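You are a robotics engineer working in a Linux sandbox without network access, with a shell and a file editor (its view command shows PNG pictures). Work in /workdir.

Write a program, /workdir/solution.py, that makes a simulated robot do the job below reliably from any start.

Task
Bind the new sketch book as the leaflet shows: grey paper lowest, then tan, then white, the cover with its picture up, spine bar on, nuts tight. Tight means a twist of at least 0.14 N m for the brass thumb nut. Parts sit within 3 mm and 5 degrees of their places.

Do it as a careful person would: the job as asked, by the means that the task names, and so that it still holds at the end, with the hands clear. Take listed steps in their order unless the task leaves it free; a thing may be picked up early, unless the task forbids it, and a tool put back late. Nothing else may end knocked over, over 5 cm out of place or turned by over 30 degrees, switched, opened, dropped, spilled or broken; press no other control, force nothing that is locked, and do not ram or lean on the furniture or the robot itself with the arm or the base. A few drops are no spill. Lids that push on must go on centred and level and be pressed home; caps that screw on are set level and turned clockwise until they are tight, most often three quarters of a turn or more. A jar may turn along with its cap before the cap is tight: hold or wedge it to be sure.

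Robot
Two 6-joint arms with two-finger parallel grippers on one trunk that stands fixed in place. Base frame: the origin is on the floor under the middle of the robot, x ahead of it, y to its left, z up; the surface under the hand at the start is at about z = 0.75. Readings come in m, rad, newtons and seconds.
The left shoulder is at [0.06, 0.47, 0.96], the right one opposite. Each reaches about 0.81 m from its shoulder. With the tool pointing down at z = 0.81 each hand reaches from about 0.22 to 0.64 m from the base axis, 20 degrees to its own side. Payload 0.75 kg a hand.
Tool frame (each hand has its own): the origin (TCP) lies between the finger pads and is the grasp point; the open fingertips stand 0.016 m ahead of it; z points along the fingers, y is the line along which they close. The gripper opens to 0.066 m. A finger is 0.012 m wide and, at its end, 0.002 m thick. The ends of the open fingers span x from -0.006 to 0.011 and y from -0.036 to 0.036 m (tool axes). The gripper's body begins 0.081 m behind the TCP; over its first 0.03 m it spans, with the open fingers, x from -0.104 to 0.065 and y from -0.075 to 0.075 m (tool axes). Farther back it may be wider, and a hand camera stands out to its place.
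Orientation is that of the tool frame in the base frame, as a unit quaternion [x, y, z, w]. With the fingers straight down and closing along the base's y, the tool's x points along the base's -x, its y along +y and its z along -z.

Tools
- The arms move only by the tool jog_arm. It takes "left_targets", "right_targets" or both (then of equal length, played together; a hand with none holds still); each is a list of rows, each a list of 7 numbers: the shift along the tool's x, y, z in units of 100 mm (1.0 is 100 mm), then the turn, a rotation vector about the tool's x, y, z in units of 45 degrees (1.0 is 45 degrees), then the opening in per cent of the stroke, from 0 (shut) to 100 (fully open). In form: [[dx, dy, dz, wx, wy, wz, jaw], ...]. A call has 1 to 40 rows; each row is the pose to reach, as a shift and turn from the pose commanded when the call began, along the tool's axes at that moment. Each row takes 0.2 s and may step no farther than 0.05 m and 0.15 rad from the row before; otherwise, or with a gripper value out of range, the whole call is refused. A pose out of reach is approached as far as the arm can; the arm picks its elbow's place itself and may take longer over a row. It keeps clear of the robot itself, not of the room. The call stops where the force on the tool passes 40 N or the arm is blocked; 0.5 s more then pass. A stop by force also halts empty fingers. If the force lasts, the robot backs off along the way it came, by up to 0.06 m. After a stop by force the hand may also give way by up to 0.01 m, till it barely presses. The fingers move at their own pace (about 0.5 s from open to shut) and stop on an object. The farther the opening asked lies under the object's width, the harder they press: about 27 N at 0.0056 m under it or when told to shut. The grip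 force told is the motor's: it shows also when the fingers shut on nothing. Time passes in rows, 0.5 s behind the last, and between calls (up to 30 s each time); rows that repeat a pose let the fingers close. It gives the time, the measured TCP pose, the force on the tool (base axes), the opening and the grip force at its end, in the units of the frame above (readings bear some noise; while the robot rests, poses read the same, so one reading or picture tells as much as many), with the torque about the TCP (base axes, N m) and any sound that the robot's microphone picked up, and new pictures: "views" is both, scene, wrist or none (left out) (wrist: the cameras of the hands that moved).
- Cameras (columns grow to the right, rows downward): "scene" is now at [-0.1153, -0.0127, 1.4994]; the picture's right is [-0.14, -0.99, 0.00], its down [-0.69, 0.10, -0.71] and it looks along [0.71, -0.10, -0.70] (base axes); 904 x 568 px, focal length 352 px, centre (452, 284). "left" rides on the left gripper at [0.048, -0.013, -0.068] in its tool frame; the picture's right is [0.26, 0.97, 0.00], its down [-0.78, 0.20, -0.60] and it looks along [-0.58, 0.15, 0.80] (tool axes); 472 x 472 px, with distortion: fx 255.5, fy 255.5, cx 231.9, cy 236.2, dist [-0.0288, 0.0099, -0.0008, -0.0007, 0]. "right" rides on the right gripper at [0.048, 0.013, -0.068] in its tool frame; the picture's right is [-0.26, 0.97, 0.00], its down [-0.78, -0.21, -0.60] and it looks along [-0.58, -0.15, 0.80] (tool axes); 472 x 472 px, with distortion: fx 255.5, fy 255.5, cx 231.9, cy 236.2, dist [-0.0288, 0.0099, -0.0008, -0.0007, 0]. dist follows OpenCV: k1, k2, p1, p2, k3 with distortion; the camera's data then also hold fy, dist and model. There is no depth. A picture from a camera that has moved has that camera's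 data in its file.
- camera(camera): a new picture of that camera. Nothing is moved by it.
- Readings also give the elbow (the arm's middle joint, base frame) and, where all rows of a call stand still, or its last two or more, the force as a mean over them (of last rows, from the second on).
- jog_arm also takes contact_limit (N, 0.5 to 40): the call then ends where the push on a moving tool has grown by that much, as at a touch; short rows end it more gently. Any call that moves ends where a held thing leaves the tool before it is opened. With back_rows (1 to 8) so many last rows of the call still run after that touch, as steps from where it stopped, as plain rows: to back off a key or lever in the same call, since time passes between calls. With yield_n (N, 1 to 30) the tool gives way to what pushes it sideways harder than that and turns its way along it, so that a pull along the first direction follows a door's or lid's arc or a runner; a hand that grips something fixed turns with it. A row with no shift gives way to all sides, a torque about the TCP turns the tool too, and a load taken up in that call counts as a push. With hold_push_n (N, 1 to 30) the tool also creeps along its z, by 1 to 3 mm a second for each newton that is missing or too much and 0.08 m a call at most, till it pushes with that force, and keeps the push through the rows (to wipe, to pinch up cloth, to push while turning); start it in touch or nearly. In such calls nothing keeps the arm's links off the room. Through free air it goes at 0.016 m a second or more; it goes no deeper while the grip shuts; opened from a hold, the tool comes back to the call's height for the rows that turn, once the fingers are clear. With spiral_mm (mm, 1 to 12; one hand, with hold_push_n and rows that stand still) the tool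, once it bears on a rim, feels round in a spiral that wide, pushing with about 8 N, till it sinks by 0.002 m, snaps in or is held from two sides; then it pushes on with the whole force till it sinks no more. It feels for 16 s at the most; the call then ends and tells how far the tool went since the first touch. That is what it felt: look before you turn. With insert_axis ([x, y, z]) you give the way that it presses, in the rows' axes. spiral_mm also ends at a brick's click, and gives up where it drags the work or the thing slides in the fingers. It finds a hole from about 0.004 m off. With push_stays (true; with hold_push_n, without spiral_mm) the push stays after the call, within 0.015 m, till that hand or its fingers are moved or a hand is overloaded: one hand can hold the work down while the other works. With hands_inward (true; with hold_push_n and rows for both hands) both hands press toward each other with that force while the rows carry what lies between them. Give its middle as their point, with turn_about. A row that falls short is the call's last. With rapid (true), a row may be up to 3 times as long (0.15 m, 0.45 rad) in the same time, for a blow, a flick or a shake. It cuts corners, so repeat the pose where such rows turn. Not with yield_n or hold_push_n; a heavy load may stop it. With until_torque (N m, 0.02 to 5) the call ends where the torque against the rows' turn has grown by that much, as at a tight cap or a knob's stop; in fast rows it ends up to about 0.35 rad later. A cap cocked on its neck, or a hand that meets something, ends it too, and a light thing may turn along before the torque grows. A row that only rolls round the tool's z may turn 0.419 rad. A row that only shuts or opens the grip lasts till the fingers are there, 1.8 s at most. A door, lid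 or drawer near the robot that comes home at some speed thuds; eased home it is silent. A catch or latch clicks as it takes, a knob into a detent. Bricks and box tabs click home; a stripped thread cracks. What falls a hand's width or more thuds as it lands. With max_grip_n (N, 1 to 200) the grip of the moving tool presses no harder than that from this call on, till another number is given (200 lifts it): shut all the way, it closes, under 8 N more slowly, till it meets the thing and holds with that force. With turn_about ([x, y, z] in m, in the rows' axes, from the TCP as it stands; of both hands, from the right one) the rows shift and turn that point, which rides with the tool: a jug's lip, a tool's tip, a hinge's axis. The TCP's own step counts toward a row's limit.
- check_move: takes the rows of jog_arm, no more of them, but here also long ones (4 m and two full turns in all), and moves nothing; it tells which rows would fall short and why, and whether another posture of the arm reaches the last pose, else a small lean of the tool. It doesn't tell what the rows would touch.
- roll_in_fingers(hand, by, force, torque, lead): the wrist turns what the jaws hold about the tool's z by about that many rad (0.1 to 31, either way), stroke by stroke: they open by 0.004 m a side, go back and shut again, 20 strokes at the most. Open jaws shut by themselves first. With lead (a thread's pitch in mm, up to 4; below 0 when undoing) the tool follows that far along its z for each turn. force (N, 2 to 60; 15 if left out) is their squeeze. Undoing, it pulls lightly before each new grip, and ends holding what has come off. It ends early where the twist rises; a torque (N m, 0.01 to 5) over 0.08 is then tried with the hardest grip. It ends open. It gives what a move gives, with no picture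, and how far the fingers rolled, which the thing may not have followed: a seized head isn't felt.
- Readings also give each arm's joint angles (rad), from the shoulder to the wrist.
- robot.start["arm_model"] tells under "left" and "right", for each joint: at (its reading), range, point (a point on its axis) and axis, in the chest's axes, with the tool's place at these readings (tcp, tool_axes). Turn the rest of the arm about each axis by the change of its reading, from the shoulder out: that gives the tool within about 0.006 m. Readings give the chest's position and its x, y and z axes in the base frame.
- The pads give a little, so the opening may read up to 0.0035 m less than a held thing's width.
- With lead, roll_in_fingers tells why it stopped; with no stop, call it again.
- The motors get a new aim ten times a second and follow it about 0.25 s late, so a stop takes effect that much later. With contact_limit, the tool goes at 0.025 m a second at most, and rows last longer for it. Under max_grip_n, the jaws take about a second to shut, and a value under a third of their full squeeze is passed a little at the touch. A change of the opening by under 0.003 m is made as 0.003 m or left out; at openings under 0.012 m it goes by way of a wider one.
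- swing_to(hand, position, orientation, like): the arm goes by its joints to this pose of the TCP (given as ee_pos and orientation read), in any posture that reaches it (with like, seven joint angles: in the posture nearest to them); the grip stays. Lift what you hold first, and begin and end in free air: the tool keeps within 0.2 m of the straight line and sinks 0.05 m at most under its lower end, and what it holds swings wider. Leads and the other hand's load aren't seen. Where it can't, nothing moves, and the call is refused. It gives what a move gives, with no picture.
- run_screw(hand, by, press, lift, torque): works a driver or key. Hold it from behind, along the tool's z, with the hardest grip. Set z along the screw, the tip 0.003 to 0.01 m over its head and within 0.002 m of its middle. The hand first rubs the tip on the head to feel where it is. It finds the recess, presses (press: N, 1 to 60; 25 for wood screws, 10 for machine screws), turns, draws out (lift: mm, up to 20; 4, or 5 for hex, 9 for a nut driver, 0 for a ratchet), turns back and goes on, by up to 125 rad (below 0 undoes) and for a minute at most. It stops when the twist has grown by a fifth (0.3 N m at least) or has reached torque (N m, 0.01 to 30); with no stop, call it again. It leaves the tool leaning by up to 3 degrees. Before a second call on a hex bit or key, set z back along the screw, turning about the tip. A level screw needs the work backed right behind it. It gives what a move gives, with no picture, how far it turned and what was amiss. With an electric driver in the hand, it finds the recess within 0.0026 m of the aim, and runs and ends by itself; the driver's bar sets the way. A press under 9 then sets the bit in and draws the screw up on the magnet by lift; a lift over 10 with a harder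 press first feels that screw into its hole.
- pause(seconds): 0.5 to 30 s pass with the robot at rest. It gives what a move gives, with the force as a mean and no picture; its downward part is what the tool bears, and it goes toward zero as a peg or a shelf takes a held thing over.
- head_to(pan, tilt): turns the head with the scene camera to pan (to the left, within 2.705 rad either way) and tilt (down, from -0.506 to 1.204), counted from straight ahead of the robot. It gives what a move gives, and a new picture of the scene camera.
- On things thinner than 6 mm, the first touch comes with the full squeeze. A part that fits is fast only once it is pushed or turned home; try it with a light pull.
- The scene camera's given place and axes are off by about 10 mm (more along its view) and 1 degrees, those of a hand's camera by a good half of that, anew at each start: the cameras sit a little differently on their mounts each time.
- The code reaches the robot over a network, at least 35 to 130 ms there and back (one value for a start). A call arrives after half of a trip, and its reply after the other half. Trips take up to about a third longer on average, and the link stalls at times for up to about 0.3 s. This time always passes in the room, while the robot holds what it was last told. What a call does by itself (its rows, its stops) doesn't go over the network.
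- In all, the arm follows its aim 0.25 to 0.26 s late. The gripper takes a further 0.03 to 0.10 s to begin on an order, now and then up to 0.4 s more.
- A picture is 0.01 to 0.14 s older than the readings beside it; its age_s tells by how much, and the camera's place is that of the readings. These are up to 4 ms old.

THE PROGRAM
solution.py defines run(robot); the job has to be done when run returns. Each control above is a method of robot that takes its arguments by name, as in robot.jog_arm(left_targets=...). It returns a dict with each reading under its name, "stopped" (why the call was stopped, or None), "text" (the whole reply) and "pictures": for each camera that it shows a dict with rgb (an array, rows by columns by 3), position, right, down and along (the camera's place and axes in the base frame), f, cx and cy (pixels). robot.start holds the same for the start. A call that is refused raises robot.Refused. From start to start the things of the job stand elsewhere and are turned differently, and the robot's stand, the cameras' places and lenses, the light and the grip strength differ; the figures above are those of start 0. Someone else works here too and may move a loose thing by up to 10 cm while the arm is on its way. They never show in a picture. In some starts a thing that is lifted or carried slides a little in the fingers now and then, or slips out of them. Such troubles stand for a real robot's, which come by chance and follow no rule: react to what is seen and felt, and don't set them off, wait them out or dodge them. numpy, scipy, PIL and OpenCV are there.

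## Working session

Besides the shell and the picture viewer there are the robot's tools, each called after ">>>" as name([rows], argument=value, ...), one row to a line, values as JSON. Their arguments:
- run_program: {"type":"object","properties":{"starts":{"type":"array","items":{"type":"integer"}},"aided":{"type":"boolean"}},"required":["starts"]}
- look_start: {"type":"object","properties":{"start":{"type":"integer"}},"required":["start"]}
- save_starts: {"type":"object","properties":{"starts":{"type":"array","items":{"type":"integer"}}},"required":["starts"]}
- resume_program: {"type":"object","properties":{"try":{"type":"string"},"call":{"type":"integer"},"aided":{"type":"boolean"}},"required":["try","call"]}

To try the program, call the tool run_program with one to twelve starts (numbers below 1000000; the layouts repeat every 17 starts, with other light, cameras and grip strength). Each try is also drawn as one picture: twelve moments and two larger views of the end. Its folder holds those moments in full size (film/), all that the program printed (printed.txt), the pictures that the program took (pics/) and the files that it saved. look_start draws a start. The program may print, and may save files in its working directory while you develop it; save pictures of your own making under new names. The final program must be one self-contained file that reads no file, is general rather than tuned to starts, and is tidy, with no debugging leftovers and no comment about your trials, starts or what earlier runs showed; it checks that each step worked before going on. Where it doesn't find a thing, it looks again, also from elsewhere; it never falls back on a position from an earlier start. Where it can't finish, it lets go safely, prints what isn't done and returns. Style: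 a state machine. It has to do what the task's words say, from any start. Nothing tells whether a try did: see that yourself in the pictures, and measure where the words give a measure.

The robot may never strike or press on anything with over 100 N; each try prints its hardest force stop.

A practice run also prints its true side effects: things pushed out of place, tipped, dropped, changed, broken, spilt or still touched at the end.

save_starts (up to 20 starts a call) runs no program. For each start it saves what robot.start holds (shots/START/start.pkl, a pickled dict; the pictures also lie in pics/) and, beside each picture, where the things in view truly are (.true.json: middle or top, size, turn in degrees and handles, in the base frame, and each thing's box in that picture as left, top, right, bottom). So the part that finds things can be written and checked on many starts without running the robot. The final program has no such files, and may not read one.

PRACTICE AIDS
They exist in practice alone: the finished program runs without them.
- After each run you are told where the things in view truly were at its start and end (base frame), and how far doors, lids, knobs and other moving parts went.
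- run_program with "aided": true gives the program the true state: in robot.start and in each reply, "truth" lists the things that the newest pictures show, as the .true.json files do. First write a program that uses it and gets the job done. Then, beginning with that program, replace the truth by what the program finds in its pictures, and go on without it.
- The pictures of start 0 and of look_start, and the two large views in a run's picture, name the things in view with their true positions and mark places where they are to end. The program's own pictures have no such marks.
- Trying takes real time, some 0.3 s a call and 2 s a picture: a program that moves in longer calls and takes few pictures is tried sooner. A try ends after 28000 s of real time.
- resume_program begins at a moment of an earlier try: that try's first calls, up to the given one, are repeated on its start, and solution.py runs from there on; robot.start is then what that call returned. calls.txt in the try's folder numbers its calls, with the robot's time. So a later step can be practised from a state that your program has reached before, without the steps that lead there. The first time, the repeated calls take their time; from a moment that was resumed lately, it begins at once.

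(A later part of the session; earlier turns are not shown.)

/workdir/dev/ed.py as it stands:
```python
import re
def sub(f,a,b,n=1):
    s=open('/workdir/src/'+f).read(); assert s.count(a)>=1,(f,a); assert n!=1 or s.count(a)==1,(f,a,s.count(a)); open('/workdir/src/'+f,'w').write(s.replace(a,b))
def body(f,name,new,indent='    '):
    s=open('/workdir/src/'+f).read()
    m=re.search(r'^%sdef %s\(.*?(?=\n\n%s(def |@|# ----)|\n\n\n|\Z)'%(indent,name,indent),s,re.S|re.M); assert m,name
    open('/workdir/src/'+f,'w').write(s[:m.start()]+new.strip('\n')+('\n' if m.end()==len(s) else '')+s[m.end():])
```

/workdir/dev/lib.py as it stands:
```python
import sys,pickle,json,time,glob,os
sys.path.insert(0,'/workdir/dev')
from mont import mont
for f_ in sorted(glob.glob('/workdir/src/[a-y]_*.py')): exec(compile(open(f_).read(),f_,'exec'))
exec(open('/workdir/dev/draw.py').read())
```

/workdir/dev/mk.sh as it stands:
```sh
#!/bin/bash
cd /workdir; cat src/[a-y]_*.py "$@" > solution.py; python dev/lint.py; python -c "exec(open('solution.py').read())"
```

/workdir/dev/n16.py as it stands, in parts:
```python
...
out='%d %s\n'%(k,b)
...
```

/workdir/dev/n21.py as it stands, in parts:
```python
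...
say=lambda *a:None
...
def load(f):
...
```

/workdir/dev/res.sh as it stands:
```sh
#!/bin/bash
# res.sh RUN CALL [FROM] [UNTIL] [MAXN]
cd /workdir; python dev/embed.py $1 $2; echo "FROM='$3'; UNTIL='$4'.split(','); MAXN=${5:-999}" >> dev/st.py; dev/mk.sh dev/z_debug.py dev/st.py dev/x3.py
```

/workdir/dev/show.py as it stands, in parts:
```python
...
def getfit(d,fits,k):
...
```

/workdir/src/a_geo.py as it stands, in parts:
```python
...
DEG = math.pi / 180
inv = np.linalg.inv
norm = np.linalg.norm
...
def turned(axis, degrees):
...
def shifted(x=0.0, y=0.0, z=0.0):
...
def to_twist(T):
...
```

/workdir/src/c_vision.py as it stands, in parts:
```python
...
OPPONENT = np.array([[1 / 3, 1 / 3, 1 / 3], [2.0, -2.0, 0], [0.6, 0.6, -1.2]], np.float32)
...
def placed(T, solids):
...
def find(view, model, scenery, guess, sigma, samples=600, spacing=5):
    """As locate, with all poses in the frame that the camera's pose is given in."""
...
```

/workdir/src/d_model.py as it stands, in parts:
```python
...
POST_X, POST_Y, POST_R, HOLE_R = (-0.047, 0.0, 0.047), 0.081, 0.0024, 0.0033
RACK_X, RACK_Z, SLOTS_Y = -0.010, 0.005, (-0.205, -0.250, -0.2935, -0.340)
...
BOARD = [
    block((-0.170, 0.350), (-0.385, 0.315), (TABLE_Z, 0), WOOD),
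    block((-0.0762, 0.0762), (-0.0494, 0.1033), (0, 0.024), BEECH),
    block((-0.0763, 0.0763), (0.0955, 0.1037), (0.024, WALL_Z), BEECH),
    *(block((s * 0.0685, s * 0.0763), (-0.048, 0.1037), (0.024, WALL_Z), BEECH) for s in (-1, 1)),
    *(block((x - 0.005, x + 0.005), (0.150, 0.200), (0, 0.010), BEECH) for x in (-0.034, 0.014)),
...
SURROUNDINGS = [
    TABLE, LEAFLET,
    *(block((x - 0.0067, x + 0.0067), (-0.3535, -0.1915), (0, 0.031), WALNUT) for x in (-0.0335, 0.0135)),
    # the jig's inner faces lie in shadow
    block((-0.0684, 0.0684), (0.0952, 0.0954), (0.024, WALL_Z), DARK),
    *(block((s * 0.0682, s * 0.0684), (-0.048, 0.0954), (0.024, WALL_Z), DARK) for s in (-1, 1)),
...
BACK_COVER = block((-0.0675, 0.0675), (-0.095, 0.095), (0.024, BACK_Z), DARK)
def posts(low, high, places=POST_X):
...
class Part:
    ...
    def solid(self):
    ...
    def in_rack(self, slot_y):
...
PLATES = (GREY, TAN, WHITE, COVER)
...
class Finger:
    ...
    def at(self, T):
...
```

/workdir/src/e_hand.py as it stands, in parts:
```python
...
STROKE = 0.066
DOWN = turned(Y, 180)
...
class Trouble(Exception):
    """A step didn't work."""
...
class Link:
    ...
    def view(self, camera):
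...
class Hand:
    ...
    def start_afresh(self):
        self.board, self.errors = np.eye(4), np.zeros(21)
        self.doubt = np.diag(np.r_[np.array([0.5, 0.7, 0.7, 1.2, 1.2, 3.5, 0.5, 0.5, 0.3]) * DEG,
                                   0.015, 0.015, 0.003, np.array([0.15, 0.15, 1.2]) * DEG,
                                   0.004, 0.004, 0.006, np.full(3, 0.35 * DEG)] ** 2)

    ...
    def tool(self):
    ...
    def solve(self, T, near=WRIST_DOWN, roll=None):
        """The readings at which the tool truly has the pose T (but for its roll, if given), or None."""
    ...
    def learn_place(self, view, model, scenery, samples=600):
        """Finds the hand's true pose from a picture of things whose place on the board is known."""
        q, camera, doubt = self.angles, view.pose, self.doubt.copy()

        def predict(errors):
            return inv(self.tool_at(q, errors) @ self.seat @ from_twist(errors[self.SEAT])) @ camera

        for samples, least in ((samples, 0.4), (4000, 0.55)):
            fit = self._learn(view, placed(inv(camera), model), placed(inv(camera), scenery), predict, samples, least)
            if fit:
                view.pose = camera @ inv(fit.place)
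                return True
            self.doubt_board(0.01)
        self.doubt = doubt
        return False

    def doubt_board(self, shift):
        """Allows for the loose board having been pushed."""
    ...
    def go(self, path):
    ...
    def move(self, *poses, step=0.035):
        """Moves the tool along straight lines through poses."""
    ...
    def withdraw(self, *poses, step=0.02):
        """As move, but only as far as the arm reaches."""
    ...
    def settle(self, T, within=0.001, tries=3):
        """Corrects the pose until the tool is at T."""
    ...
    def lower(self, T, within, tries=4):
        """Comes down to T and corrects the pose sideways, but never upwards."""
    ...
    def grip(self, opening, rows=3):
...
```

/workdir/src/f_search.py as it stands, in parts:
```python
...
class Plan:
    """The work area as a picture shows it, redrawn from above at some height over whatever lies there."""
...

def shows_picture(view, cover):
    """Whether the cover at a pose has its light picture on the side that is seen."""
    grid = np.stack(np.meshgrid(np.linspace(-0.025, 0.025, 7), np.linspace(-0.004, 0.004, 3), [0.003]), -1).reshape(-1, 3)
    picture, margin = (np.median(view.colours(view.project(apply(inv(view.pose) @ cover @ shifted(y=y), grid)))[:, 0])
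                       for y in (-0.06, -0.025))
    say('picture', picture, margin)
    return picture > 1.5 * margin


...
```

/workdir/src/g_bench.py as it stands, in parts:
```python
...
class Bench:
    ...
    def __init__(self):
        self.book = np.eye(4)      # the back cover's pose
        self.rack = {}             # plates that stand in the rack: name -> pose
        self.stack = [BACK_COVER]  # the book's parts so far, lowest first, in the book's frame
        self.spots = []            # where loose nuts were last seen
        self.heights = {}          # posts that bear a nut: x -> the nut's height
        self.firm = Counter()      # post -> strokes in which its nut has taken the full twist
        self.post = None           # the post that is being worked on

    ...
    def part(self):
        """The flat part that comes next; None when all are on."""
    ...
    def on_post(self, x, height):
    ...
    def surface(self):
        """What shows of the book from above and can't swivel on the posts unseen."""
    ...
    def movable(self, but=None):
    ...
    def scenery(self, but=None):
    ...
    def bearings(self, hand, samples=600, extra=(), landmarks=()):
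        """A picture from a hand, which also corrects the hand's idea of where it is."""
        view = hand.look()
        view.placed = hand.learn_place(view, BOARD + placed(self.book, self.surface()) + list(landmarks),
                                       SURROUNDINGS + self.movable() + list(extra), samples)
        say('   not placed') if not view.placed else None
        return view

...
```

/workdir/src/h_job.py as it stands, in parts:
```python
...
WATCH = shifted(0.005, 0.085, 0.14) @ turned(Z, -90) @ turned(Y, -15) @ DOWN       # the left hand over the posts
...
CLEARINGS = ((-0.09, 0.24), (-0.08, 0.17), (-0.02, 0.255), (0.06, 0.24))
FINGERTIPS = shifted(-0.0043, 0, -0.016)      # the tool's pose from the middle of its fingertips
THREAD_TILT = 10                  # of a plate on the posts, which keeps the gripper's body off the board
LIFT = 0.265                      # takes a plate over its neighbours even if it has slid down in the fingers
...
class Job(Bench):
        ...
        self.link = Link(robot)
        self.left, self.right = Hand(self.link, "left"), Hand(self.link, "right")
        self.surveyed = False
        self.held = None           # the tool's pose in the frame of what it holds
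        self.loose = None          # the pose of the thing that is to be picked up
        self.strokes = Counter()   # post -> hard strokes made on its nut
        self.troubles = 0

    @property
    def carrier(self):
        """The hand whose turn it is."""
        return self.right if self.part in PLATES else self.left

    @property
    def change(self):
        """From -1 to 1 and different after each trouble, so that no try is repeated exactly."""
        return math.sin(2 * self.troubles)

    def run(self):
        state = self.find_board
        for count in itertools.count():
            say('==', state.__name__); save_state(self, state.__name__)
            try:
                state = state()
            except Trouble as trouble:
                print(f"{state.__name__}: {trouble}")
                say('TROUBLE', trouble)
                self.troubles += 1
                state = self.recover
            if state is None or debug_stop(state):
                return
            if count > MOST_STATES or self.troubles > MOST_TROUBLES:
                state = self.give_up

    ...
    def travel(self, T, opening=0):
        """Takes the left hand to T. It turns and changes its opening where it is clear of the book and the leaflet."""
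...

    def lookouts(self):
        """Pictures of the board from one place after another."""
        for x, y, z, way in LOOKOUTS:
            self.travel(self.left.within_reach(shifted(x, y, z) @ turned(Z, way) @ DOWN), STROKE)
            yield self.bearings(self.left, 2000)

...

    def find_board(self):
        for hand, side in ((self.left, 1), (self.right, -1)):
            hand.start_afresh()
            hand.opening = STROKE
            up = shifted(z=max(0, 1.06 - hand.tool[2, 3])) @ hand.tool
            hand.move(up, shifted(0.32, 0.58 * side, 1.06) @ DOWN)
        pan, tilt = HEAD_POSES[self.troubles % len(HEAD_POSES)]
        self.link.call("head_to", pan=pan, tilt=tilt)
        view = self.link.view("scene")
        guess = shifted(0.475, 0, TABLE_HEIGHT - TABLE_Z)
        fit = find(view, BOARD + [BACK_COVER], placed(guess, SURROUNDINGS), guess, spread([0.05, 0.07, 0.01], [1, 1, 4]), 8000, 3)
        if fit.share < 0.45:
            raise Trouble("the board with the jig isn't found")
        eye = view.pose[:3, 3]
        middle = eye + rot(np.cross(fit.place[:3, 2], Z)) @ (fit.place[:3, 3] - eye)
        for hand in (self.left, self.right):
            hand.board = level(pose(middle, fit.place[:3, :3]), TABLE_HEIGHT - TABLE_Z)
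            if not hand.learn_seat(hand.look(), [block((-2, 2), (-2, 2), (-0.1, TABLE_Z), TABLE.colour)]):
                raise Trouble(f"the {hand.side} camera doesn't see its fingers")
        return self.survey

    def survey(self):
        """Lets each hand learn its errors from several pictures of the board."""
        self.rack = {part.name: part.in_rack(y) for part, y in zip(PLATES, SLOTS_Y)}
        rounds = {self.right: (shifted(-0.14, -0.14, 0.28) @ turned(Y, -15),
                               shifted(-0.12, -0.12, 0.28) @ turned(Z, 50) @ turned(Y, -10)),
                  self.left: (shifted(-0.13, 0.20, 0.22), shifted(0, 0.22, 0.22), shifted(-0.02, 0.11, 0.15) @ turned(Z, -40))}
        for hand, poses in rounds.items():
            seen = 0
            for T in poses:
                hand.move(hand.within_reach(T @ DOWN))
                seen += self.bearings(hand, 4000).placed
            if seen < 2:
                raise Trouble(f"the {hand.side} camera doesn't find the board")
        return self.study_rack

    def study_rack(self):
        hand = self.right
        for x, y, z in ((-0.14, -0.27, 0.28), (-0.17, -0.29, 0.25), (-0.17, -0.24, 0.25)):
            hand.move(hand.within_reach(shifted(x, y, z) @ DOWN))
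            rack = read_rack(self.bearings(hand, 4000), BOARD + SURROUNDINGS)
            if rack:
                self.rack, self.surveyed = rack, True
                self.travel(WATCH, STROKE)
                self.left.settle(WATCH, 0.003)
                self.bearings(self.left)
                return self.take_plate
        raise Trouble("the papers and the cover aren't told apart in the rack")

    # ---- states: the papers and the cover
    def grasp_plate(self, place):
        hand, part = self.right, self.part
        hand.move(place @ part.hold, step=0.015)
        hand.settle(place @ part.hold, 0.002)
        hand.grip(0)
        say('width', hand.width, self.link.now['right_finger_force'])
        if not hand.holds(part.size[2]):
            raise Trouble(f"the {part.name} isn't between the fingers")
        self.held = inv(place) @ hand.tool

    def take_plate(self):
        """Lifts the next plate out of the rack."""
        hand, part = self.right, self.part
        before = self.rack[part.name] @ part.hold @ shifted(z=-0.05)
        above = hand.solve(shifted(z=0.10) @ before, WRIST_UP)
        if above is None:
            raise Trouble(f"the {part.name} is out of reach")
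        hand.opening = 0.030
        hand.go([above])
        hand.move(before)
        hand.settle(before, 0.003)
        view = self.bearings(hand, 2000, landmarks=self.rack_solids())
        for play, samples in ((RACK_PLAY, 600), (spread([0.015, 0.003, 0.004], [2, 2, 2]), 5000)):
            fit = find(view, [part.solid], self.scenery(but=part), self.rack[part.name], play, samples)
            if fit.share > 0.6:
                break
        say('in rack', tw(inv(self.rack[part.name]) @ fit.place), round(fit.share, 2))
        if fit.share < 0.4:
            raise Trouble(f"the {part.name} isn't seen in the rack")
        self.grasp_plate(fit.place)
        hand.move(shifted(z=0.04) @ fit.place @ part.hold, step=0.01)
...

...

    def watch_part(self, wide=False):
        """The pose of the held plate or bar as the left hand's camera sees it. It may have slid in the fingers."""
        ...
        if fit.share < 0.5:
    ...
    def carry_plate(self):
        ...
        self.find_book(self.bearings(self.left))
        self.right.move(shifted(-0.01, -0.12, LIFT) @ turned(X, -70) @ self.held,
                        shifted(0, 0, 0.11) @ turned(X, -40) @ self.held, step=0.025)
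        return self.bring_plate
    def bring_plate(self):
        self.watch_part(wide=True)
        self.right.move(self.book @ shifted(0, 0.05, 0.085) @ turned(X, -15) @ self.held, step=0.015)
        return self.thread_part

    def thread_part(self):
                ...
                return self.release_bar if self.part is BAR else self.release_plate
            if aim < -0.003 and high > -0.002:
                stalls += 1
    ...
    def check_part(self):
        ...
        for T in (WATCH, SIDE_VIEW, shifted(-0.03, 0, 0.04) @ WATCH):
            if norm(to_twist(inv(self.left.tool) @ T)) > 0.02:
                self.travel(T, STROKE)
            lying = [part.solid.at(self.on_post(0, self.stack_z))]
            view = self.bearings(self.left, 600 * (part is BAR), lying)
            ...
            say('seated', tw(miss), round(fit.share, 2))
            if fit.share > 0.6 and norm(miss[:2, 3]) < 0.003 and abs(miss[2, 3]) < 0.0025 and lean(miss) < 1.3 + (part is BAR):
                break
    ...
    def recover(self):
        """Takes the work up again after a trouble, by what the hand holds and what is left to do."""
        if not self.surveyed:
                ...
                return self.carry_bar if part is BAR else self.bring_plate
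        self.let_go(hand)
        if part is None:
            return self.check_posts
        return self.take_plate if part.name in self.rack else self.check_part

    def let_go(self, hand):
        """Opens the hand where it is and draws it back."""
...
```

View /workdir/v/a.png

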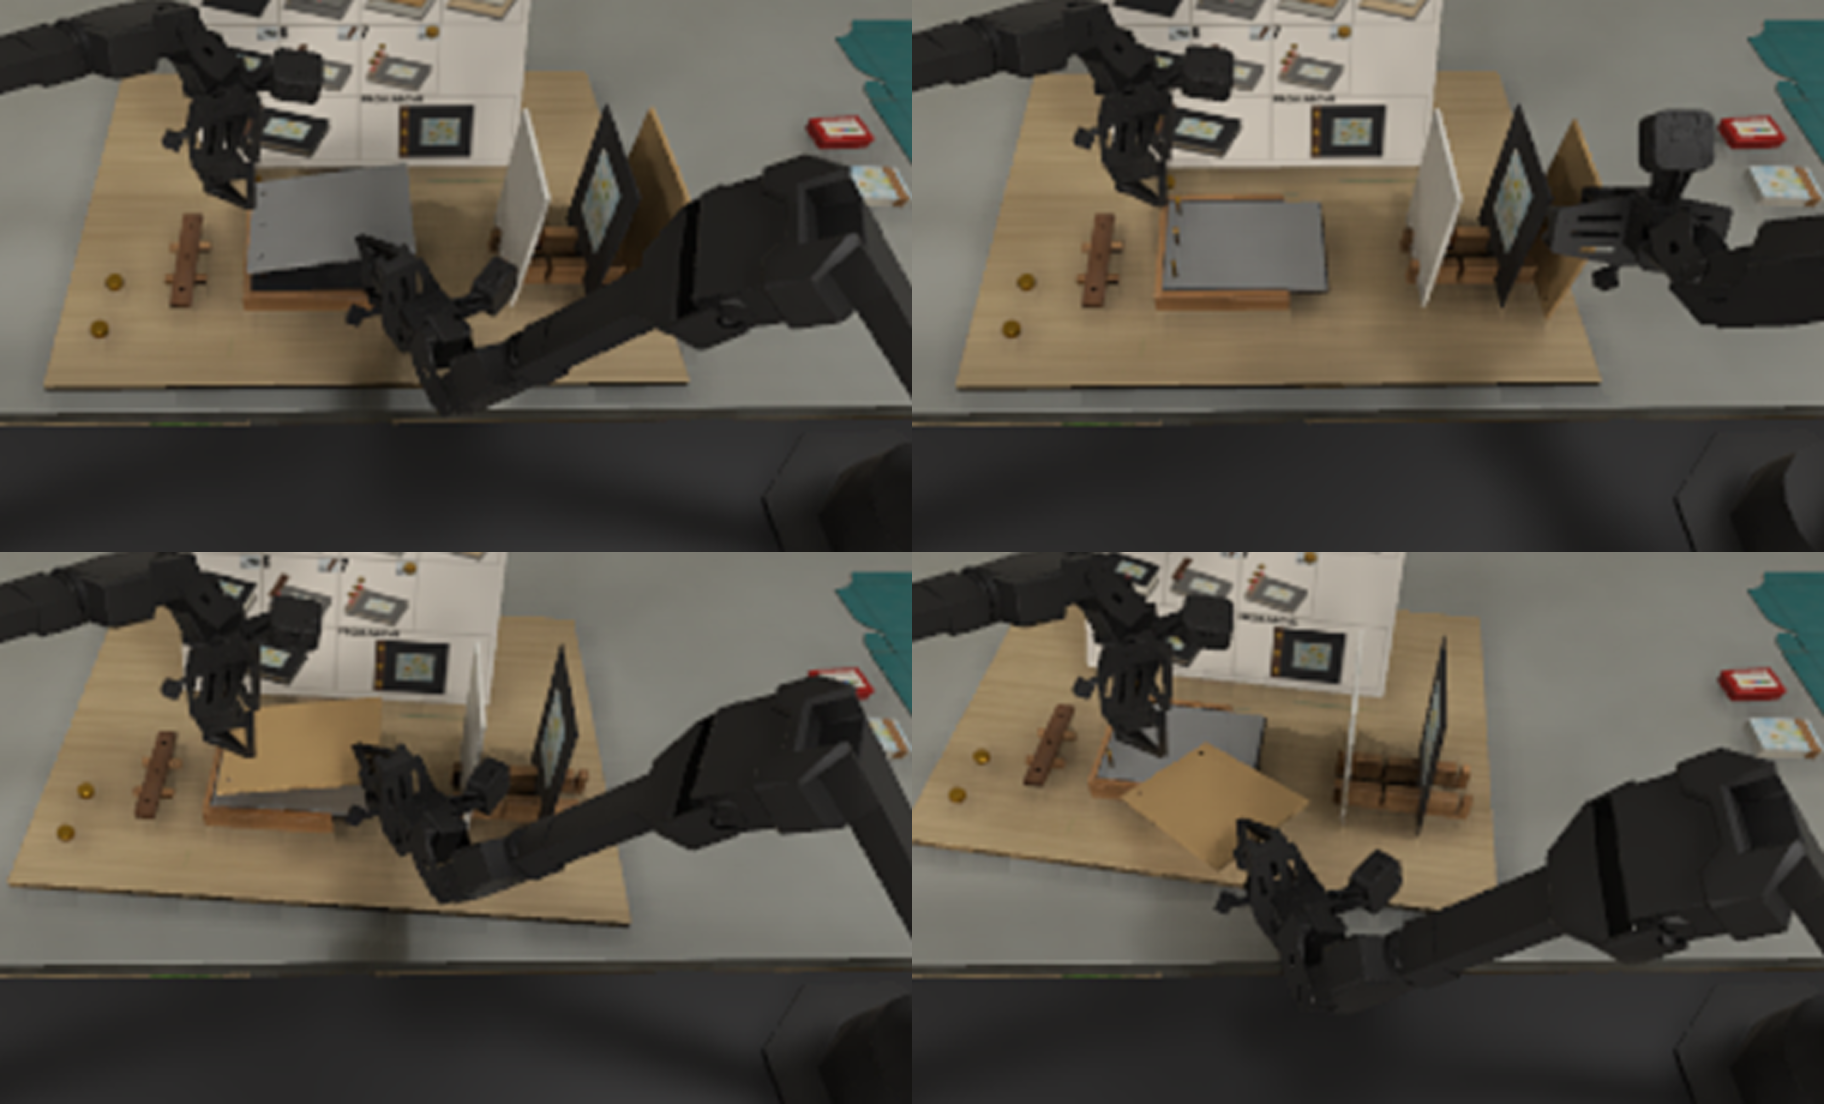

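```bash
cd /workdir && cat > dev/n23.py <<'E'
__name__='x'; exec(open('/workdir/dev/n21.py').read())
rows=[]
for f in sorted(sum((glob.glob('/workdir/runs/%s*/state*.pkl'%r) for r in sys.argv[1:]),[])):
    job,name=load(f)
    if name in('thread_part','release_plate') and job.part in PLATES:
        d=to_twist(job.held@inv(job.part.hold)); d[:3]=(job.held-job.part.hold)[:3,3]
        rows.append((name,job.part.name,f[14:],np.r_[d[:3]*1e3,d[3:]/DEG]))
for n in('thread_part','release_plate'):
    for p in PLATES:
        a=np.array([r[3] for r in rows if r[0]==n and r[1]==p.name]); ok=norm(a[:,:2],axis=1)<15
        print(n,p.name,len(a),'mean',a[ok].mean(0).round(1),'sd',a[ok].std(0).round(1),'max',norm(a[ok,:3],axis=1).max().round(1))
for r in rows:
    if norm(r[3][:2])>10: print(r[:3],r[3].round(1))
E
python dev/n23.py 034 035 042 043; python dev/show.py 043_start33 3 1.3 v16 v27 v28
```

```text
thread_part grey paper 26 mean [ 0.2  2.6  1.1 -0.  -0.   0.2] sd [1.2 1.3 0.7 0.1 0.2 0.9] max 5.3
thread_part tan paper 24 mean [-1.   1.8  1.5  0.   0.  -0.2] sd [1.4 1.1 0.8 0.5 0.6 1.3] max 5.0
thread_part white paper 22 mean [ 0.3  1.4  1.1 -0.  -0.1  0.1] sd [1.2 1.8 0.6 0.4 0.4 1.1] max 6.4
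thread_part front cover 22 mean [-0.8  2.4  1.3  0.4 -0.3 -0.2] sd [1.5 3.6 0.9 0.6 0.5 1.1] max 14.5
release_plate grey paper 26 mean [-0.2  2.5  0.4 -0.  -0.3  0.2] sd [1.2 1.7 1.5 0.2 0.3 1.5] max 6.6
release_plate tan paper 24 mean [-1.3  1.7  0.2 -0.1 -0.4 -0.7] sd [1.3 1.2 1.5 0.2 0.3 2.4] max 4.5
release_plate white paper 22 mean [-0.2  1.4  0.2 -0.  -0.3  0.1] sd [1.4 2.1 1.5 0.4 0.3 1.7] max 7.3
release_plate front cover 22 mean [-0.8  2.2  0.9  0.2 -0.3 -0.3] sd [1.6 2.5 1.  0.6 0.4 1.5] max 12.1
('thread_part', 'front cover', '034_start13/state133.pkl') [-4.  12.5 -0.1  0.3 -0.1  0.1]
('release_plate', 'front cover', '034_start13/state140.pkl') [-2.8 11.7  0.6  0.3 -0.3  0.2]
('thread_part', 'front cover', '034_start6/state120.pkl') [-2.7 13.8  3.6  0.4 -0.5  0.2]
('release_plate', 'front cover', '034_start6/state131.pkl') [-3.  16.7  4.3  0.  -0.3  0.5]
('thread_part', 'white paper', '043_start19/state076.pkl') [ 27.6 -27.8  -0.    0.7  -0.4   4.5]
('release_plate', 'white paper', '043_start19/state085.pkl') [ 26.5 -26.5   0.5  -0.4  -0.1   4.6]
('thread_part', 'grey paper', '043_start26/state033.pkl') [ 22.7 -24.5  -0.1  -0.1   0.2   0.7]
('release_plate', 'grey paper', '043_start26/state044.pkl') [ 22.8 -29.2  -0.6  -0.6   0.   -3.6]
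('thread_part', 'tan paper', '043_start33/state066.pkl') [ 26.5 -29.8   1.9   0.1  -0.3   2.7]
('release_plate', 'tan paper', '043_start33/state097.pkl') [87.6 32.  26.4  0.2  6.2 -6.8]
```

View /workdir/v/a.png

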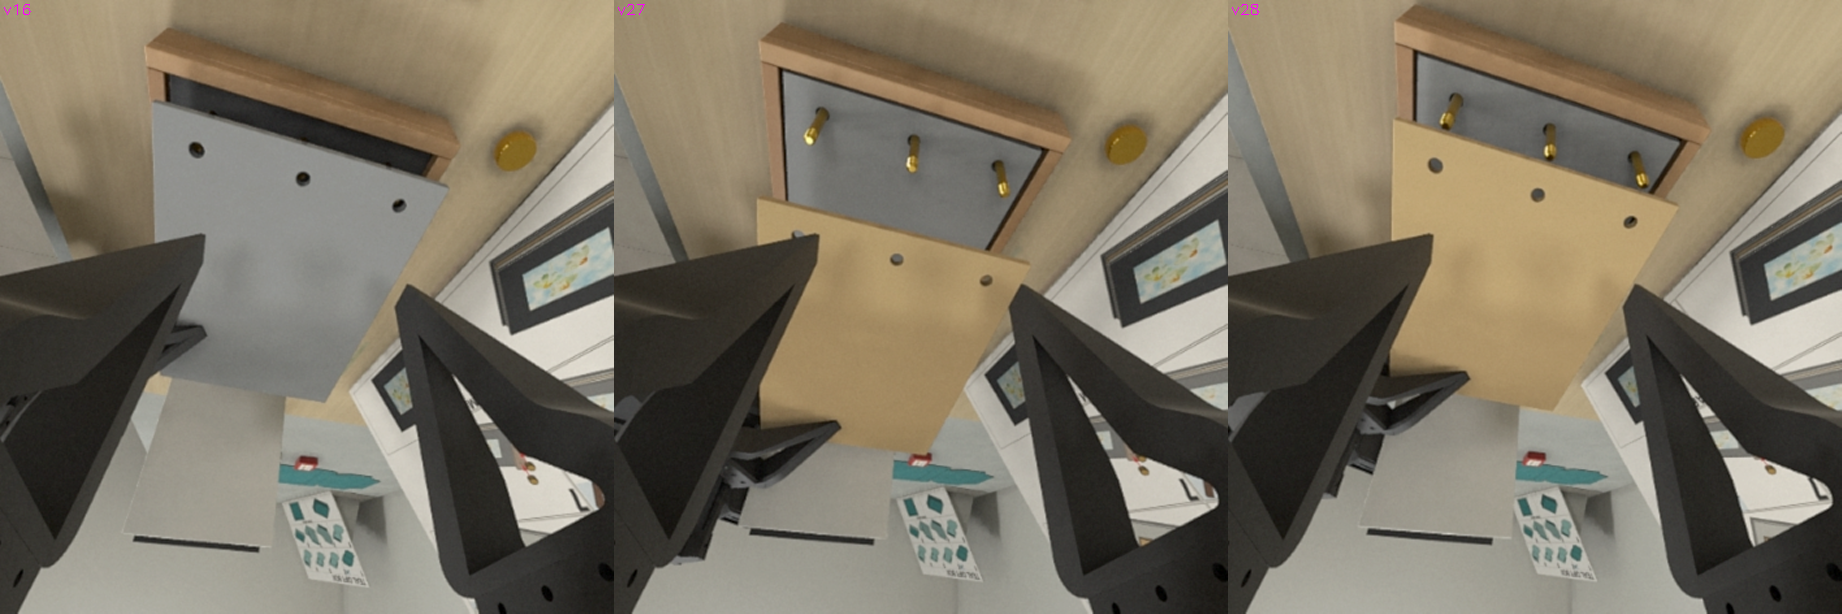

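```bash
cd /workdir && cp -r src src_old3 && python - <<'E'
exec(open('dev/ed.py').read())
H='h_job.py'
sub(H,"FINGERTIPS = shifted","OVER_BOOK = shifted(z=0.11) @ turned(X, -40)      # a plate on its way to the posts\nFINGERTIPS = shifted")
sub(H,'''    def run(self):
        state''','''    @property
    def slid(self):
        """Whether a plate is so far from its place in the fingers that the gripper's motor could meet those in the rack."""
        return self.part in PLATES and norm((self.held - self.part.hold)[:2, 3]) > 0.018

    def run(self):
        state''')
sub(H,'''    def lookouts(self):''','''    def watch_from(self, T):
        """Takes the open left hand to T, unless it is there."""
        if norm(to_twist(inv(self.left.tool) @ T)) > 0.02:
            self.travel(T, STROKE)
            self.left.settle(T, 0.003)

    def lookouts(self):''')
sub(H,'''    def find_board(self):
        for hand, side in ((self.left, 1), (self.right, -1)):
            hand.start_afresh()
            hand.opening = STROKE
            up = shifted(z=max(0, 1.06 - hand.tool[2, 3])) @ hand.tool
            hand.move(up, shifted(0.32, 0.58 * side, 1.06) @ DOWN)
''','''    def find_board(self):
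        self.surveyed = False
        for hand, side in ((self.left, 1), (self.right, -1)):
            hand.start_afresh()
            hand.withdraw(shifted(z=max(0, 1.06 - hand.tool[2, 3])) @ hand.tool, step=0.035)
            hand.opening = STROKE
            hand.go([hand.solve(shifted(0.32, 0.58 * side, 1.06) @ DOWN)])
''')
sub(H,"fit = find(view, BOARD + [BACK_COVER], placed(guess, SURROUNDINGS), guess,","fit = find(view, BOARD + self.stack[-1:], placed(guess, SURROUNDINGS + self.stack[:-1]), guess,\n                  ")
sub(H,'''        self.rack = {part.name: part.in_rack(y) for part, y in zip(PLATES, SLOTS_Y)}
        rounds''','''        rounds''')
sub(H,'''turned(Z, 50) @ turned(Y, -10)),
''','''turned(Z, 50) @ turned(Y, -10), shifted(-0.14, -0.27, 0.28)),
''')
sub(H,'''camera doesn't find the board")
        return self.study_rack
''','''camera doesn't find the board")
        return self.study_rack if len(self.rack) == len(PLATES) else self.take_up
''')
sub(H,'''                self.rack, self.surveyed = rack, True
                self.travel(WATCH, STROKE)
                self.left.settle(WATCH, 0.003)
                self.bearings(self.left)
                return self.take_plate
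        raise Trouble("the papers and the cover aren't told apart in the rack")
''','''                self.rack = rack
                return self.take_up
        raise Trouble("the papers and the cover aren't told apart in the rack")

    def take_up(self):
        """Takes the work up with empty hands, by what is left to do."""
        self.surveyed = True
        if self.part is None:
            return self.check_posts
        return self.take_plate if self.part.name in self.rack else self.check_part
''')
sub(H,'''        hand, part = self.right, self.part
        before = self.rack[part.name]''','''        hand, part = self.right, self.part
        self.watch_from(WATCH)
        before = self.rack[part.name]''')
sub(H,'''        if fit.share < 0.4:
            raise Trouble(f"the {part.name} isn't seen in the rack")''','''        if hand.lost or fit.share < 0.4:
            raise Trouble(f"the {part.name} isn't seen in the rack")''')
sub(H,'''    def watch_part(self''','''    def regrip_plate(self):
        """Stands a plate that has slid on the board beside the book, and moves the loosened fingers back to their place."""
        hand, standing = self.right, shifted(-0.01, 0, -RACK_Z) @ self.part.in_rack(-0.14)
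        above = shifted(z=0.065) @ standing
        hand.move(OVER_BOOK @ self.held, above @ self.held, shifted(z=0.02) @ standing @ self.held, step=0.02)
        self.bearings(hand, 2000, [self.part.solid.at(hand.tool @ inv(self.held))])
        self.watch_part(wide=True)
        hand.lower(shifted(z=-0.001) @ standing @ self.held, 0.002)
        hand.grip(0.012)
        self.grasp_plate(standing)
        hand.move(above @ self.held, OVER_BOOK @ self.held, step=0.02)
        return self.bring_plate

    def watch_part(self''')
sub(H,'''        self.right.move(shifted(-0.01, -0.12, LIFT) @ turned(X, -70) @ self.held,
                        shifted(0, 0, 0.11) @ turned(X, -40) @ self.held, step=0.025)''','''        self.right.move(shifted(-0.01, -0.12, LIFT) @ turned(X, -70) @ self.held, OVER_BOOK @ self.held, step=0.025)''')
sub(H,'''        self.watch_part(wide=True)
        self.right.move(self.book''','''        self.watch_part(wide=True)
        if self.slid:
            return self.regrip_plate
        self.right.move(self.book''')
sub(H,'''            if aim < -0.003 and high > -0.002:''','''            if self.slid:
                raise Trouble(f"the {self.part.name} has slid in the fingers, or the board has moved")
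            if aim < -0.003 and high > -0.002:''')
sub(H,'''            if norm(to_twist(inv(self.left.tool) @ T)) > 0.02:
                self.travel(T, STROKE)
            lying''','''            self.watch_from(T)
            lying''')
sub(H,'''            if fit.share > 0.6 and norm(miss[:2, 3])''','''            if part in PLATES and not shows_colour(view, self.scenery() + lying, part.colour, self.stack[-1].colour):
                continue
            if fit.share > 0.6 and norm(miss[:2, 3])''')
sub(H,'''        self.let_go(hand)
        if part is None:
            return self.check_posts
        return self.take_plate if part.name in self.rack else self.check_part
''','''        self.let_go(hand)
        return self.find_board if max(self.left.lost, self.right.lost) > 1 else self.take_up
''')
sub(H,'''"""Takes the work up again after a trouble, by what the hand holds and what is left to do."""''','''"""Goes on after a trouble, by what the hand holds and whether the hands still know where the board is."""''')
sub(H,"seen += self.bearings(hand, 4000).placed","self.bearings(hand, 4000)\n                seen += not hand.lost")
G='g_bench.py'
sub(G,"        self.rack = {}             # plates that stand in the rack: name -> pose\n","        self.rack = {part.name: part.in_rack(y) for part, y in zip(PLATES, SLOTS_Y)}    # the plates that stand there\n")
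sub(G,'''        view.placed = hand.learn_place(view, BOARD + placed(self.book, self.surface()) + list(landmarks),
                                       SURROUNDINGS + self.movable() + list(extra), samples)
        say('   not placed') if not view.placed else None''','''        hand.learn_place(view, BOARD + placed(self.book, self.surface()) + list(landmarks),
                         SURROUNDINGS + self.movable() + list(extra), samples)
        say('   not placed') if hand.lost else None''')
Eh='e_hand.py'
sub(Eh,'''                view.pose = camera @ inv(fit.place)
                return True
            self.doubt_board(0.01)
        self.doubt = doubt
        return False''','''                view.pose, self.lost = camera @ inv(fit.place), 0
                return
            self.doubt_board(0.01)
        self.doubt = doubt
        self.lost += 1''')
sub(Eh,'''        self.board, self.errors = np.eye(4), np.zeros(21)
''','''        self.board, self.errors = np.eye(4), np.zeros(21)
        self.lost = 0                   # pictures in a row in which it hasn't found the board
''')
sub('f_search.py','''def shows_picture(''','''def shows_colour(view, scenery, colour, rather_than):
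    """Whether the top of the book is more like one colour than like another, next to the posts."""
    plan = Plan(view, scenery, 0.001)
    beside = plan.shown & (np.abs(plan.PLACES - [0, POST_Y - 0.02]) < [0.05, 0.012]).all(2)
    if not beside.any():
        return False
    seen = np.median(plan.rgb[beside], 0)
    say('colour', seen.round(), [round(norm(OPPONENT @ np.log(seen / c)), 2) for c in (colour, rather_than)])
    return norm(OPPONENT @ np.log(seen / colour)) < norm(OPPONENT @ np.log(seen / rather_than))


def shows_picture(''')
E
grep -c "not placed" runs/04[23]*/log.txt | tr '\n' ' '; grep -B1 -A1 "not placed" runs/042*/log.txt runs/043_start{17,19,21,23,26,28,29,30,31,32,35}/log.txt | grep -v "    fit" | cut -c1-150 | head -40; cat dev/x3.py dev/embed.py
```

```text
runs/042_start18/log.txt:4 runs/042_start20/log.txt:0 runs/042_start22/log.txt:7 runs/042_start24/log.txt:5 runs/042_start25/log.txt:3 runs/042_start27/log.txt:0 runs/043_start17/log.txt:1 runs/043_start19/log.txt:3 runs/043_start21/log.txt:15 runs/043_start23/log.txt:3 runs/043_start26/log.txt:3 runs/043_start28/log.txt:2 runs/043_start29/log.txt:0 runs/043_start30/log.txt:1 runs/043_start31/log.txt:0 runs/043_start32/log.txt:3 runs/043_start33/log.txt:16 runs/043_start35/log.txt:13 runs/042_start18/log.txt:[171 235s]    not placed
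--
runs/042_start18/log.txt:[407 563s]    not placed
--
runs/042_start18/log.txt:[409 565s]    not placed
--
runs/042_start18/log.txt:[414 569s]    not placed
--
runs/042_start22/log.txt:[198 267s]    not placed
--
runs/042_start22/log.txt:[202 276s]    not placed
--
runs/042_start22/log.txt:[204 277s]    not placed
--
runs/042_start22/log.txt:[212 284s]    not placed
--
runs/042_start22/log.txt:[319 438s]    not placed
runs/042_start22/log.txt-[323 447s]      truth back[0.476, 0.056, 0.804] y-90.0 t0 spin[0.476, 0.137, 0.811] y-90.0 t0 bras[0.463, 0.436, 0.756] y-9.0
--
runs/042_start22/log.txt:[359 503s]    not placed
--
runs/042_start22/log.txt:[362 506s]    not placed
--
runs/042_start24/log.txt:[143 209s]    not placed
--
runs/042_start24/log.txt:[146 212s]    not placed
--
runs/042_start24/log.txt:[148 214s]    not placed
--
runs/042_start24/log.txt:[205 298s]    not placed
--
runs/042_start24/log.txt:[412 614s]    not placed
runs/042_start24/log.txt-[412 614s] spots [[-0.04, 0.253, 0.007]]
--
runs/042_start25/log.txt:[239 320s]    not placed
--
runs/042_start25/log.txt:[449 630s]    not placed
--
runs/042_start25/log.txt:[452 632s]    not placed
--
def run(robot):
    job=Job(robot); DBG['link']=job.link; restore(job,STATE); truth_hook(); DBG['until']=UNTIL; DBG['maxn']=MAXN
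    job.find_board=getattr(job,FROM or STATE_NAME)
    try: job.run()
    finally: dump()
# embed.py RUN CALL -> dev/st.py
import sys,glob,base64,zlib
d=sorted(glob.glob('/workdir/runs/%s*'%sys.argv[1]))[0]; n=int(sys.argv[2])
open('/workdir/dev/st.py','w').write("import base64,zlib\nSTATE,STATE_NAME=pickle.loads(zlib.decompress(base64.b64decode(%r)))\nDBG['calls']=%d\n"%(base64.b64encode(zlib.compress(open(d+'/state%03d.pkl'%n,'rb').read())).decode(),n))
```

```bash
cd /workdir && python - <<'E'
exec(open('dev/ed.py').read())
sub('h_job.py',"max(self.left.lost, self.right.lost) > 1","max(self.left.lost, self.right.lost) > 2")
import glob,re,collections
c=collections.Counter()
for f in sorted(glob.glob('runs/0[34]*/log.txt')):
    if 'start33' in f: continue
    st=''
    for l in open(f):
        if '==' in l: st=l.split()[-1]
        if 'not placed' in l: c[st]+=1
print(c)
E
cat > dev/n24.py <<'E'
__name__='x'; exec(open('/workdir/dev/n21.py').read()); exec(open('/workdir/dev/show.py').read())
import re
res=[]
for d in sorted(sum((glob.glob('/workdir/runs/%s*'%r) for r in sys.argv[1:]),[])):
    fits=pickle.load(open(d+'/fits.pkl','rb')); lines=open(d+'/log.txt').read().split('\n')
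    for i,l in enumerate(lines):
        if '== check_part' in l: call=int(l[1:].split()[0])
        if '] seated' in l:
            k=int(lines[i-1].split()[1]); job,name=load(d+'/state%03d.pkl'%call)
            if job.part not in PLATES: continue
            v,m,o,f=getfit(d,fits,k); out=[]
            say=lambda *a: out.append(a)
            lying=[job.part.solid.at(job.on_post(0,job.stack_z))]
            ok=shows_colour(v,job.scenery()+lying,job.part.colour,job.stack[-1].colour)
            res.append((job.part.name,d[14:],ok,out[0][1],*out[0][2]))
for p in PLATES:
    r=sorted([x for x in res if x[0]==p.name],key=lambda x:x[5]-x[4]); print(len(r),*r[:3],r[-1],sep='\n  ')
E
python dev/n24.py 034 035 042 043
```

```text
Counter({'take_nut': 56, 'study_nut': 24, 'draw_nut': 10, 'seat_nut': 9, 'thread_part': 4, 'right_nut': 2, 'rake_nut': 1, 'carry_bar': 1, 'find_nuts': 1})
34
  ('grey paper', '042_start27', np.True_, array([112., 117., 116.]), np.float64(0.18), np.float64(0.81))
  ('grey paper', '035_start14', np.True_, array([125., 128., 123.]), np.float64(0.14), np.float64(0.9))
  ('grey paper', '035_start14', np.True_, array([139., 142., 137.]), np.float64(0.12), np.float64(1.0))
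  ('grey paper', '043_start32', np.True_, array([150., 155., 153.]), np.float64(0.15), np.float64(1.09))
24
  ('tan paper', '043_start33', np.False_, array([142., 147., 145.]), np.float64(0.84), np.float64(0.12))
  ('tan paper', '043_start26', np.True_, array([226., 194., 131.]), np.float64(0.37), np.float64(0.78))
  ('tan paper', '043_start35', np.True_, array([222., 190., 127.]), np.float64(0.35), np.float64(0.78))
  ('tan paper', '042_start20', np.True_, array([193., 163., 108.]), np.float64(0.2), np.float64(0.78))
22
  ('white paper', '043_start19', np.True_, array([224., 221., 207.]), np.float64(0.14), np.float64(0.88))
  ('white paper', '043_start35', np.True_, array([256., 261., 246.]), np.float64(0.28), np.float64(1.02))
  ('white paper', '035_start9', np.True_, array([252., 256., 241.]), np.float64(0.26), np.float64(1.01))
  ('white paper', '043_start29', np.True_, array([222., 227., 216.]), np.float64(0.14), np.float64(0.95))
22
  ('front cover', '043_start31', np.True_, array([71., 71., 70.]), np.float64(0.34), np.float64(1.01))
  ('front cover', '034_start6', np.True_, array([70., 71., 69.]), np.float64(0.33), np.float64(1.02))
  ('front cover', '043_start30', np.True_, array([67., 67., 66.]), np.float64(0.3), np.float64(1.06))
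  ('front cover', '042_start22', np.True_, array([56., 57., 58.]), np.float64(0.15), np.float64(1.23))
```

```bash
cd /workdir && ls runs/043_start33/state06* runs/043_start26/state03* runs/043_start19/state07* && dev/res.sh 043_start33 64 "" find_bar
```

```text
runs/043_start19/state072.pkl
runs/043_start19/state074.pkl
runs/043_start19/state076.pkl
runs/043_start26/state031.pkl
runs/043_start26/state033.pkl
runs/043_start33/state062.pkl
runs/043_start33/state064.pkl
runs/043_start33/state066.pkl
```

>>> resume_program(try="043_start33", call=64, aided=true)

```text
start 33: the program ran to its end; ended at 183 s after 79 calls; force stops 0; side effects: none; picture: runs/044_start33/film.png
truly, at the start (base frame, m): back cover with posts middle [0.425, 0.005, 0.804], turned -90.0 degrees; grey paper block middle [0.415, -0.245, 0.86], turned 162.0 degrees; tan paper block middle [0.415, -0.335, 0.86], turned 139.0 degrees; white paper block middle [0.415, -0.2, 0.86], turned 147.0 degrees; front cover with daisies middle [0.415, -0.288, 0.863], turned 90.0 degrees; spine bar middle [0.415, 0.18, 0.776], turned -90.0 degrees; brass thumb nut middle [0.386, 0.263, 0.769], turned 30.0 degrees; brass thumb nut middle [0.544, 0.106, 0.769], turned 160.0 degrees; brass thumb nut middle [0.322, 0.269, 0.769], turned 11.0 degrees; binding drawing board middle [0.515, -0.03, 0.773], turned -90.0 degrees; leaflet middle [0.672, -0.03, 0.895], turned -90.0 degrees
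truly, at the end (base frame, m): back cover with posts middle [0.425, 0.006, 0.804], turned -90.0 degrees; grey paper block middle [0.425, 0.007, 0.792], turned -90.0 degrees; tan paper block middle [0.425, 0.008, 0.797], turned -90.0 degrees; white paper block middle [0.424, 0.007, 0.802], turned -89.0 degrees; front cover with daisies middle [0.423, 0.005, 0.806], turned -91.0 degrees; spine bar middle [0.415, 0.18, 0.776], turned -90.0 degrees; brass thumb nut middle [0.386, 0.263, 0.769], turned 30.0 degrees; brass thumb nut middle [0.544, 0.106, 0.769], turned 160.0 degrees; brass thumb nut middle [0.322, 0.269, 0.769], turned 11.0 degrees; binding drawing board middle [0.515, -0.03, 0.773], turned -90.0 degrees; leaflet middle [0.672, -0.03, 0.895], turned -90.0 degrees
```

```bash
cd /workdir && grep -v "truth" runs/044_start33/log.txt | sed -n 1,50p | cut -c1-200; python dev/show.py 044_start33 3 1.3 v1 v2 v3 v4
```

```text
[64 87s] == bring_plate
    fit 0 v1 l 11 solids share 0.83 n 367 cost 0.3 moved [-0.1 -0.3 -0.0 | 0.0 -0.0 -0.0]
    fit 1 v1 l 1 solids share 0.80 n 118 cost 10.9 moved [-18.3 27.7 -2.1 | 0.0 0.3 -2.8]
    fit 2 v1 l 1 solids share 0.30 n 40 cost 0.1 moved [-0.1 -0.3 -0.4 | -0.1 0.1 0.2]
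    fit 3 v1 l 1 solids share 0.80 n 119 cost 0.0 moved [-0.0 0.0 0.0 | 0.0 -0.0 0.0]
    fit 4 v1 l 1 solids share 0.50 n 93 cost 0.6 moved [-0.0 -0.2 -0.3 | -0.0 0.8 -0.8]
[65 87s] in hand [-18.3 27.7 -2.1 | 0.0 0.3 -2.8] 0.8 [ -22.9 -154.9    4.4]
[65 87s] == regrip_plate
    fit 5 v2 r 11 solids share 0.00 n 0 cost 0.0 moved [0.0 0.0 0.0 | 0.0 0.0 -0.0]
    fit 6 v2 r 11 solids share 0.00 n 0 cost 0.0 moved [0.0 0.0 0.0 | 0.0 0.0 -0.0]
[67 92s]    not placed
    fit 7 v3 l 11 solids share 0.82 n 358 cost 1.1 moved [0.1 0.3 0.0 | -0.1 0.0 0.1]
    fit 8 v3 l 1 solids share 0.83 n 78 cost 0.3 moved [-0.9 1.1 2.9 | 0.5 -0.4 0.2]
    fit 9 v3 l 1 solids share 0.35 n 28 cost 0.0 moved [-0.4 0.1 -0.1 | 0.0 -0.1 -0.1]
    fit 10 v3 l 1 solids share 0.82 n 78 cost 0.0 moved [-0.0 -0.0 -0.0 | -0.2 0.1 -0.0]
    fit 11 v3 l 1 solids share 0.28 n 44 cost 0.3 moved [0.4 0.0 0.2 | -0.7 -0.1 0.2]
[68 92s] in hand [-0.9 1.1 2.9 | 0.5 -0.4 0.2] 0.83 [ -22.6 -155.9    3. ]
[73 100s] width 0.0042 28.8
[74 104s] == bring_plate
    fit 12 v4 l 11 solids share 0.87 n 348 cost 1.4 moved [0.0 0.4 -0.1 | -0.1 0.1 0.1]
    fit 13 v4 l 1 solids share 0.93 n 126 cost 0.1 moved [2.3 -2.6 -0.2 | 0.2 0.2 -0.3]
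    fit 14 v4 l 1 solids share 0.51 n 52 cost 0.1 moved [-0.1 -0.0 -0.4 | -0.1 0.2 -0.2]
    fit 15 v4 l 1 solids share 0.91 n 125 cost 0.0 moved [-0.1 -0.0 0.1 | 0.0 -0.0 0.0]
    fit 16 v4 l 1 solids share 0.47 n 65 cost 0.1 moved [-0.0 -0.3 -0.5 | -0.1 0.2 -0.2]
[75 104s] in hand [2.3 -2.6 -0.2 | 0.2 0.2 -0.3] 0.93 [ -51.  -122.2    3.1]
[76 107s] == thread_part
    fit 17 v5 l 11 solids share 0.84 n 300 cost 0.9 moved [0.0 0.2 0.0 | -0.1 0.1 0.0]
    fit 18 v5 l 1 solids share 0.96 n 129 cost 1.7 moved [1.0 -1.0 -2.1 | -0.3 0.0 -0.2]
[77 107s] holes [[2.2, -34.0, 22.3], [2.2, -34.3, 22.3], [2.2, -34.6, 22.3]] aim 5.0 aside [0. 0. 0.] [-1.5, -5.5, 3.2]
    fit 19 v6 l 11 solids share 0.80 n 193 cost 0.5 moved [0.3 0.2 0.1 | -0.0 0.0 -0.0]
    fit 20 v6 l 1 solids share 0.94 n 171 cost 0.3 moved [0.1 -0.1 -1.0 | -0.2 -0.1 -0.1]
[79 109s] holes [[2.3, -0.8, 2.8], [2.3, -0.8, 2.9], [2.3, -0.9, 3.1]] aim 4.0 aside [0. 0. 0.] [-1.9, -6.5, 3.7]
    fit 21 v7 l 11 solids share 0.80 n 187 cost 0.5 moved [0.3 0.1 0.2 | -0.0 0.0 -0.0]
    fit 22 v7 l 1 solids share 0.96 n 175 cost 0.1 moved [0.0 0.4 0.4 | 0.1 -0.1 0.1]
[81 110s] holes [[1.2, 0.4, 3.4], [1.2, 0.4, 3.5], [1.2, 0.3, 3.5]] aim 3.0 aside [0. 0. 0.] [-2.1, -5.6, 3.2]
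    fit 23 v8 l 11 solids share 0.87 n 149 cost 0.4 moved [0.3 0.1 0.2 | -0.0 0.0 -0.0]
    fit 24 v8 l 1 solids share 0.95 n 175 cost 0.1 moved [0.2 0.0 0.4 | 0.0 0.0 -0.0]
[83 111s] holes [[-0.3, 0.8, -0.4], [-0.3, 1.0, -0.3], [-0.3, 1.1, -0.1]] aim -1.5 aside [0. 0. 0.] [-1.1, -4.3, 3.0]
    fit 25 v9 l 11 solids share 0.89 n 145 cost 0.4 moved [0.2 0.0 0.2 | -0.0 0.0 -0.0]
    fit 26 v9 l 1 solids share 0.95 n 173 cost 1.3 moved [0.4 0.0 1.6 | 0.6 -0.5 -0.1]
[85 112s] holes [[-0.4, 1.0, -1.0], [-0.4, 1.1, -0.6], [-0.4, 1.2, -0.1]] aim -5.1 aside [0. 0. 0.] [-1.1, -5.3, 4.9]
    fit 27 v10 l 11 solids share 0.85 n 166 cost 0.4 moved [0.2 -0.0 0.3 | -0.0 0.0 -0.0]
    fit 28 v10 l 1 solids share 0.89 n 161 cost 0.1 moved [0.0 -0.1 -0.1 | -0.1 0.3 -0.1]
[87 113s] holes [[0.0, -0.1, -5.8], [0.0, -0.3, -6.0], [0.0, -0.6, -6.1]] aim -5.1 aside [-0.  0.  0.] [0.0, -2.6, -3.5]
[87 113s] == release_plate
[90 119s] == check_part
    fit 29 v11 l 11 solids share 0.75 n 269 cost 0.3 moved [-0.2 0.3 0.0 | 0.0 -0.0 0.0]
    fit 30 v11 l 3 solids share 0.77 n 94 cost 0.1 moved [-0.2 -0.3 -0.0 | 0.0 -0.0 -0.0]
[92 120s] posts [-0.3 -0.2 0.0 | -0.0 0.0 -0.0] 0.77
    fit 31 v11 l 1 solids share 0.86 n 125 cost 3.4 moved [-0.9 -2.0 0.8 | 0.5 0.2 -1.2]
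```

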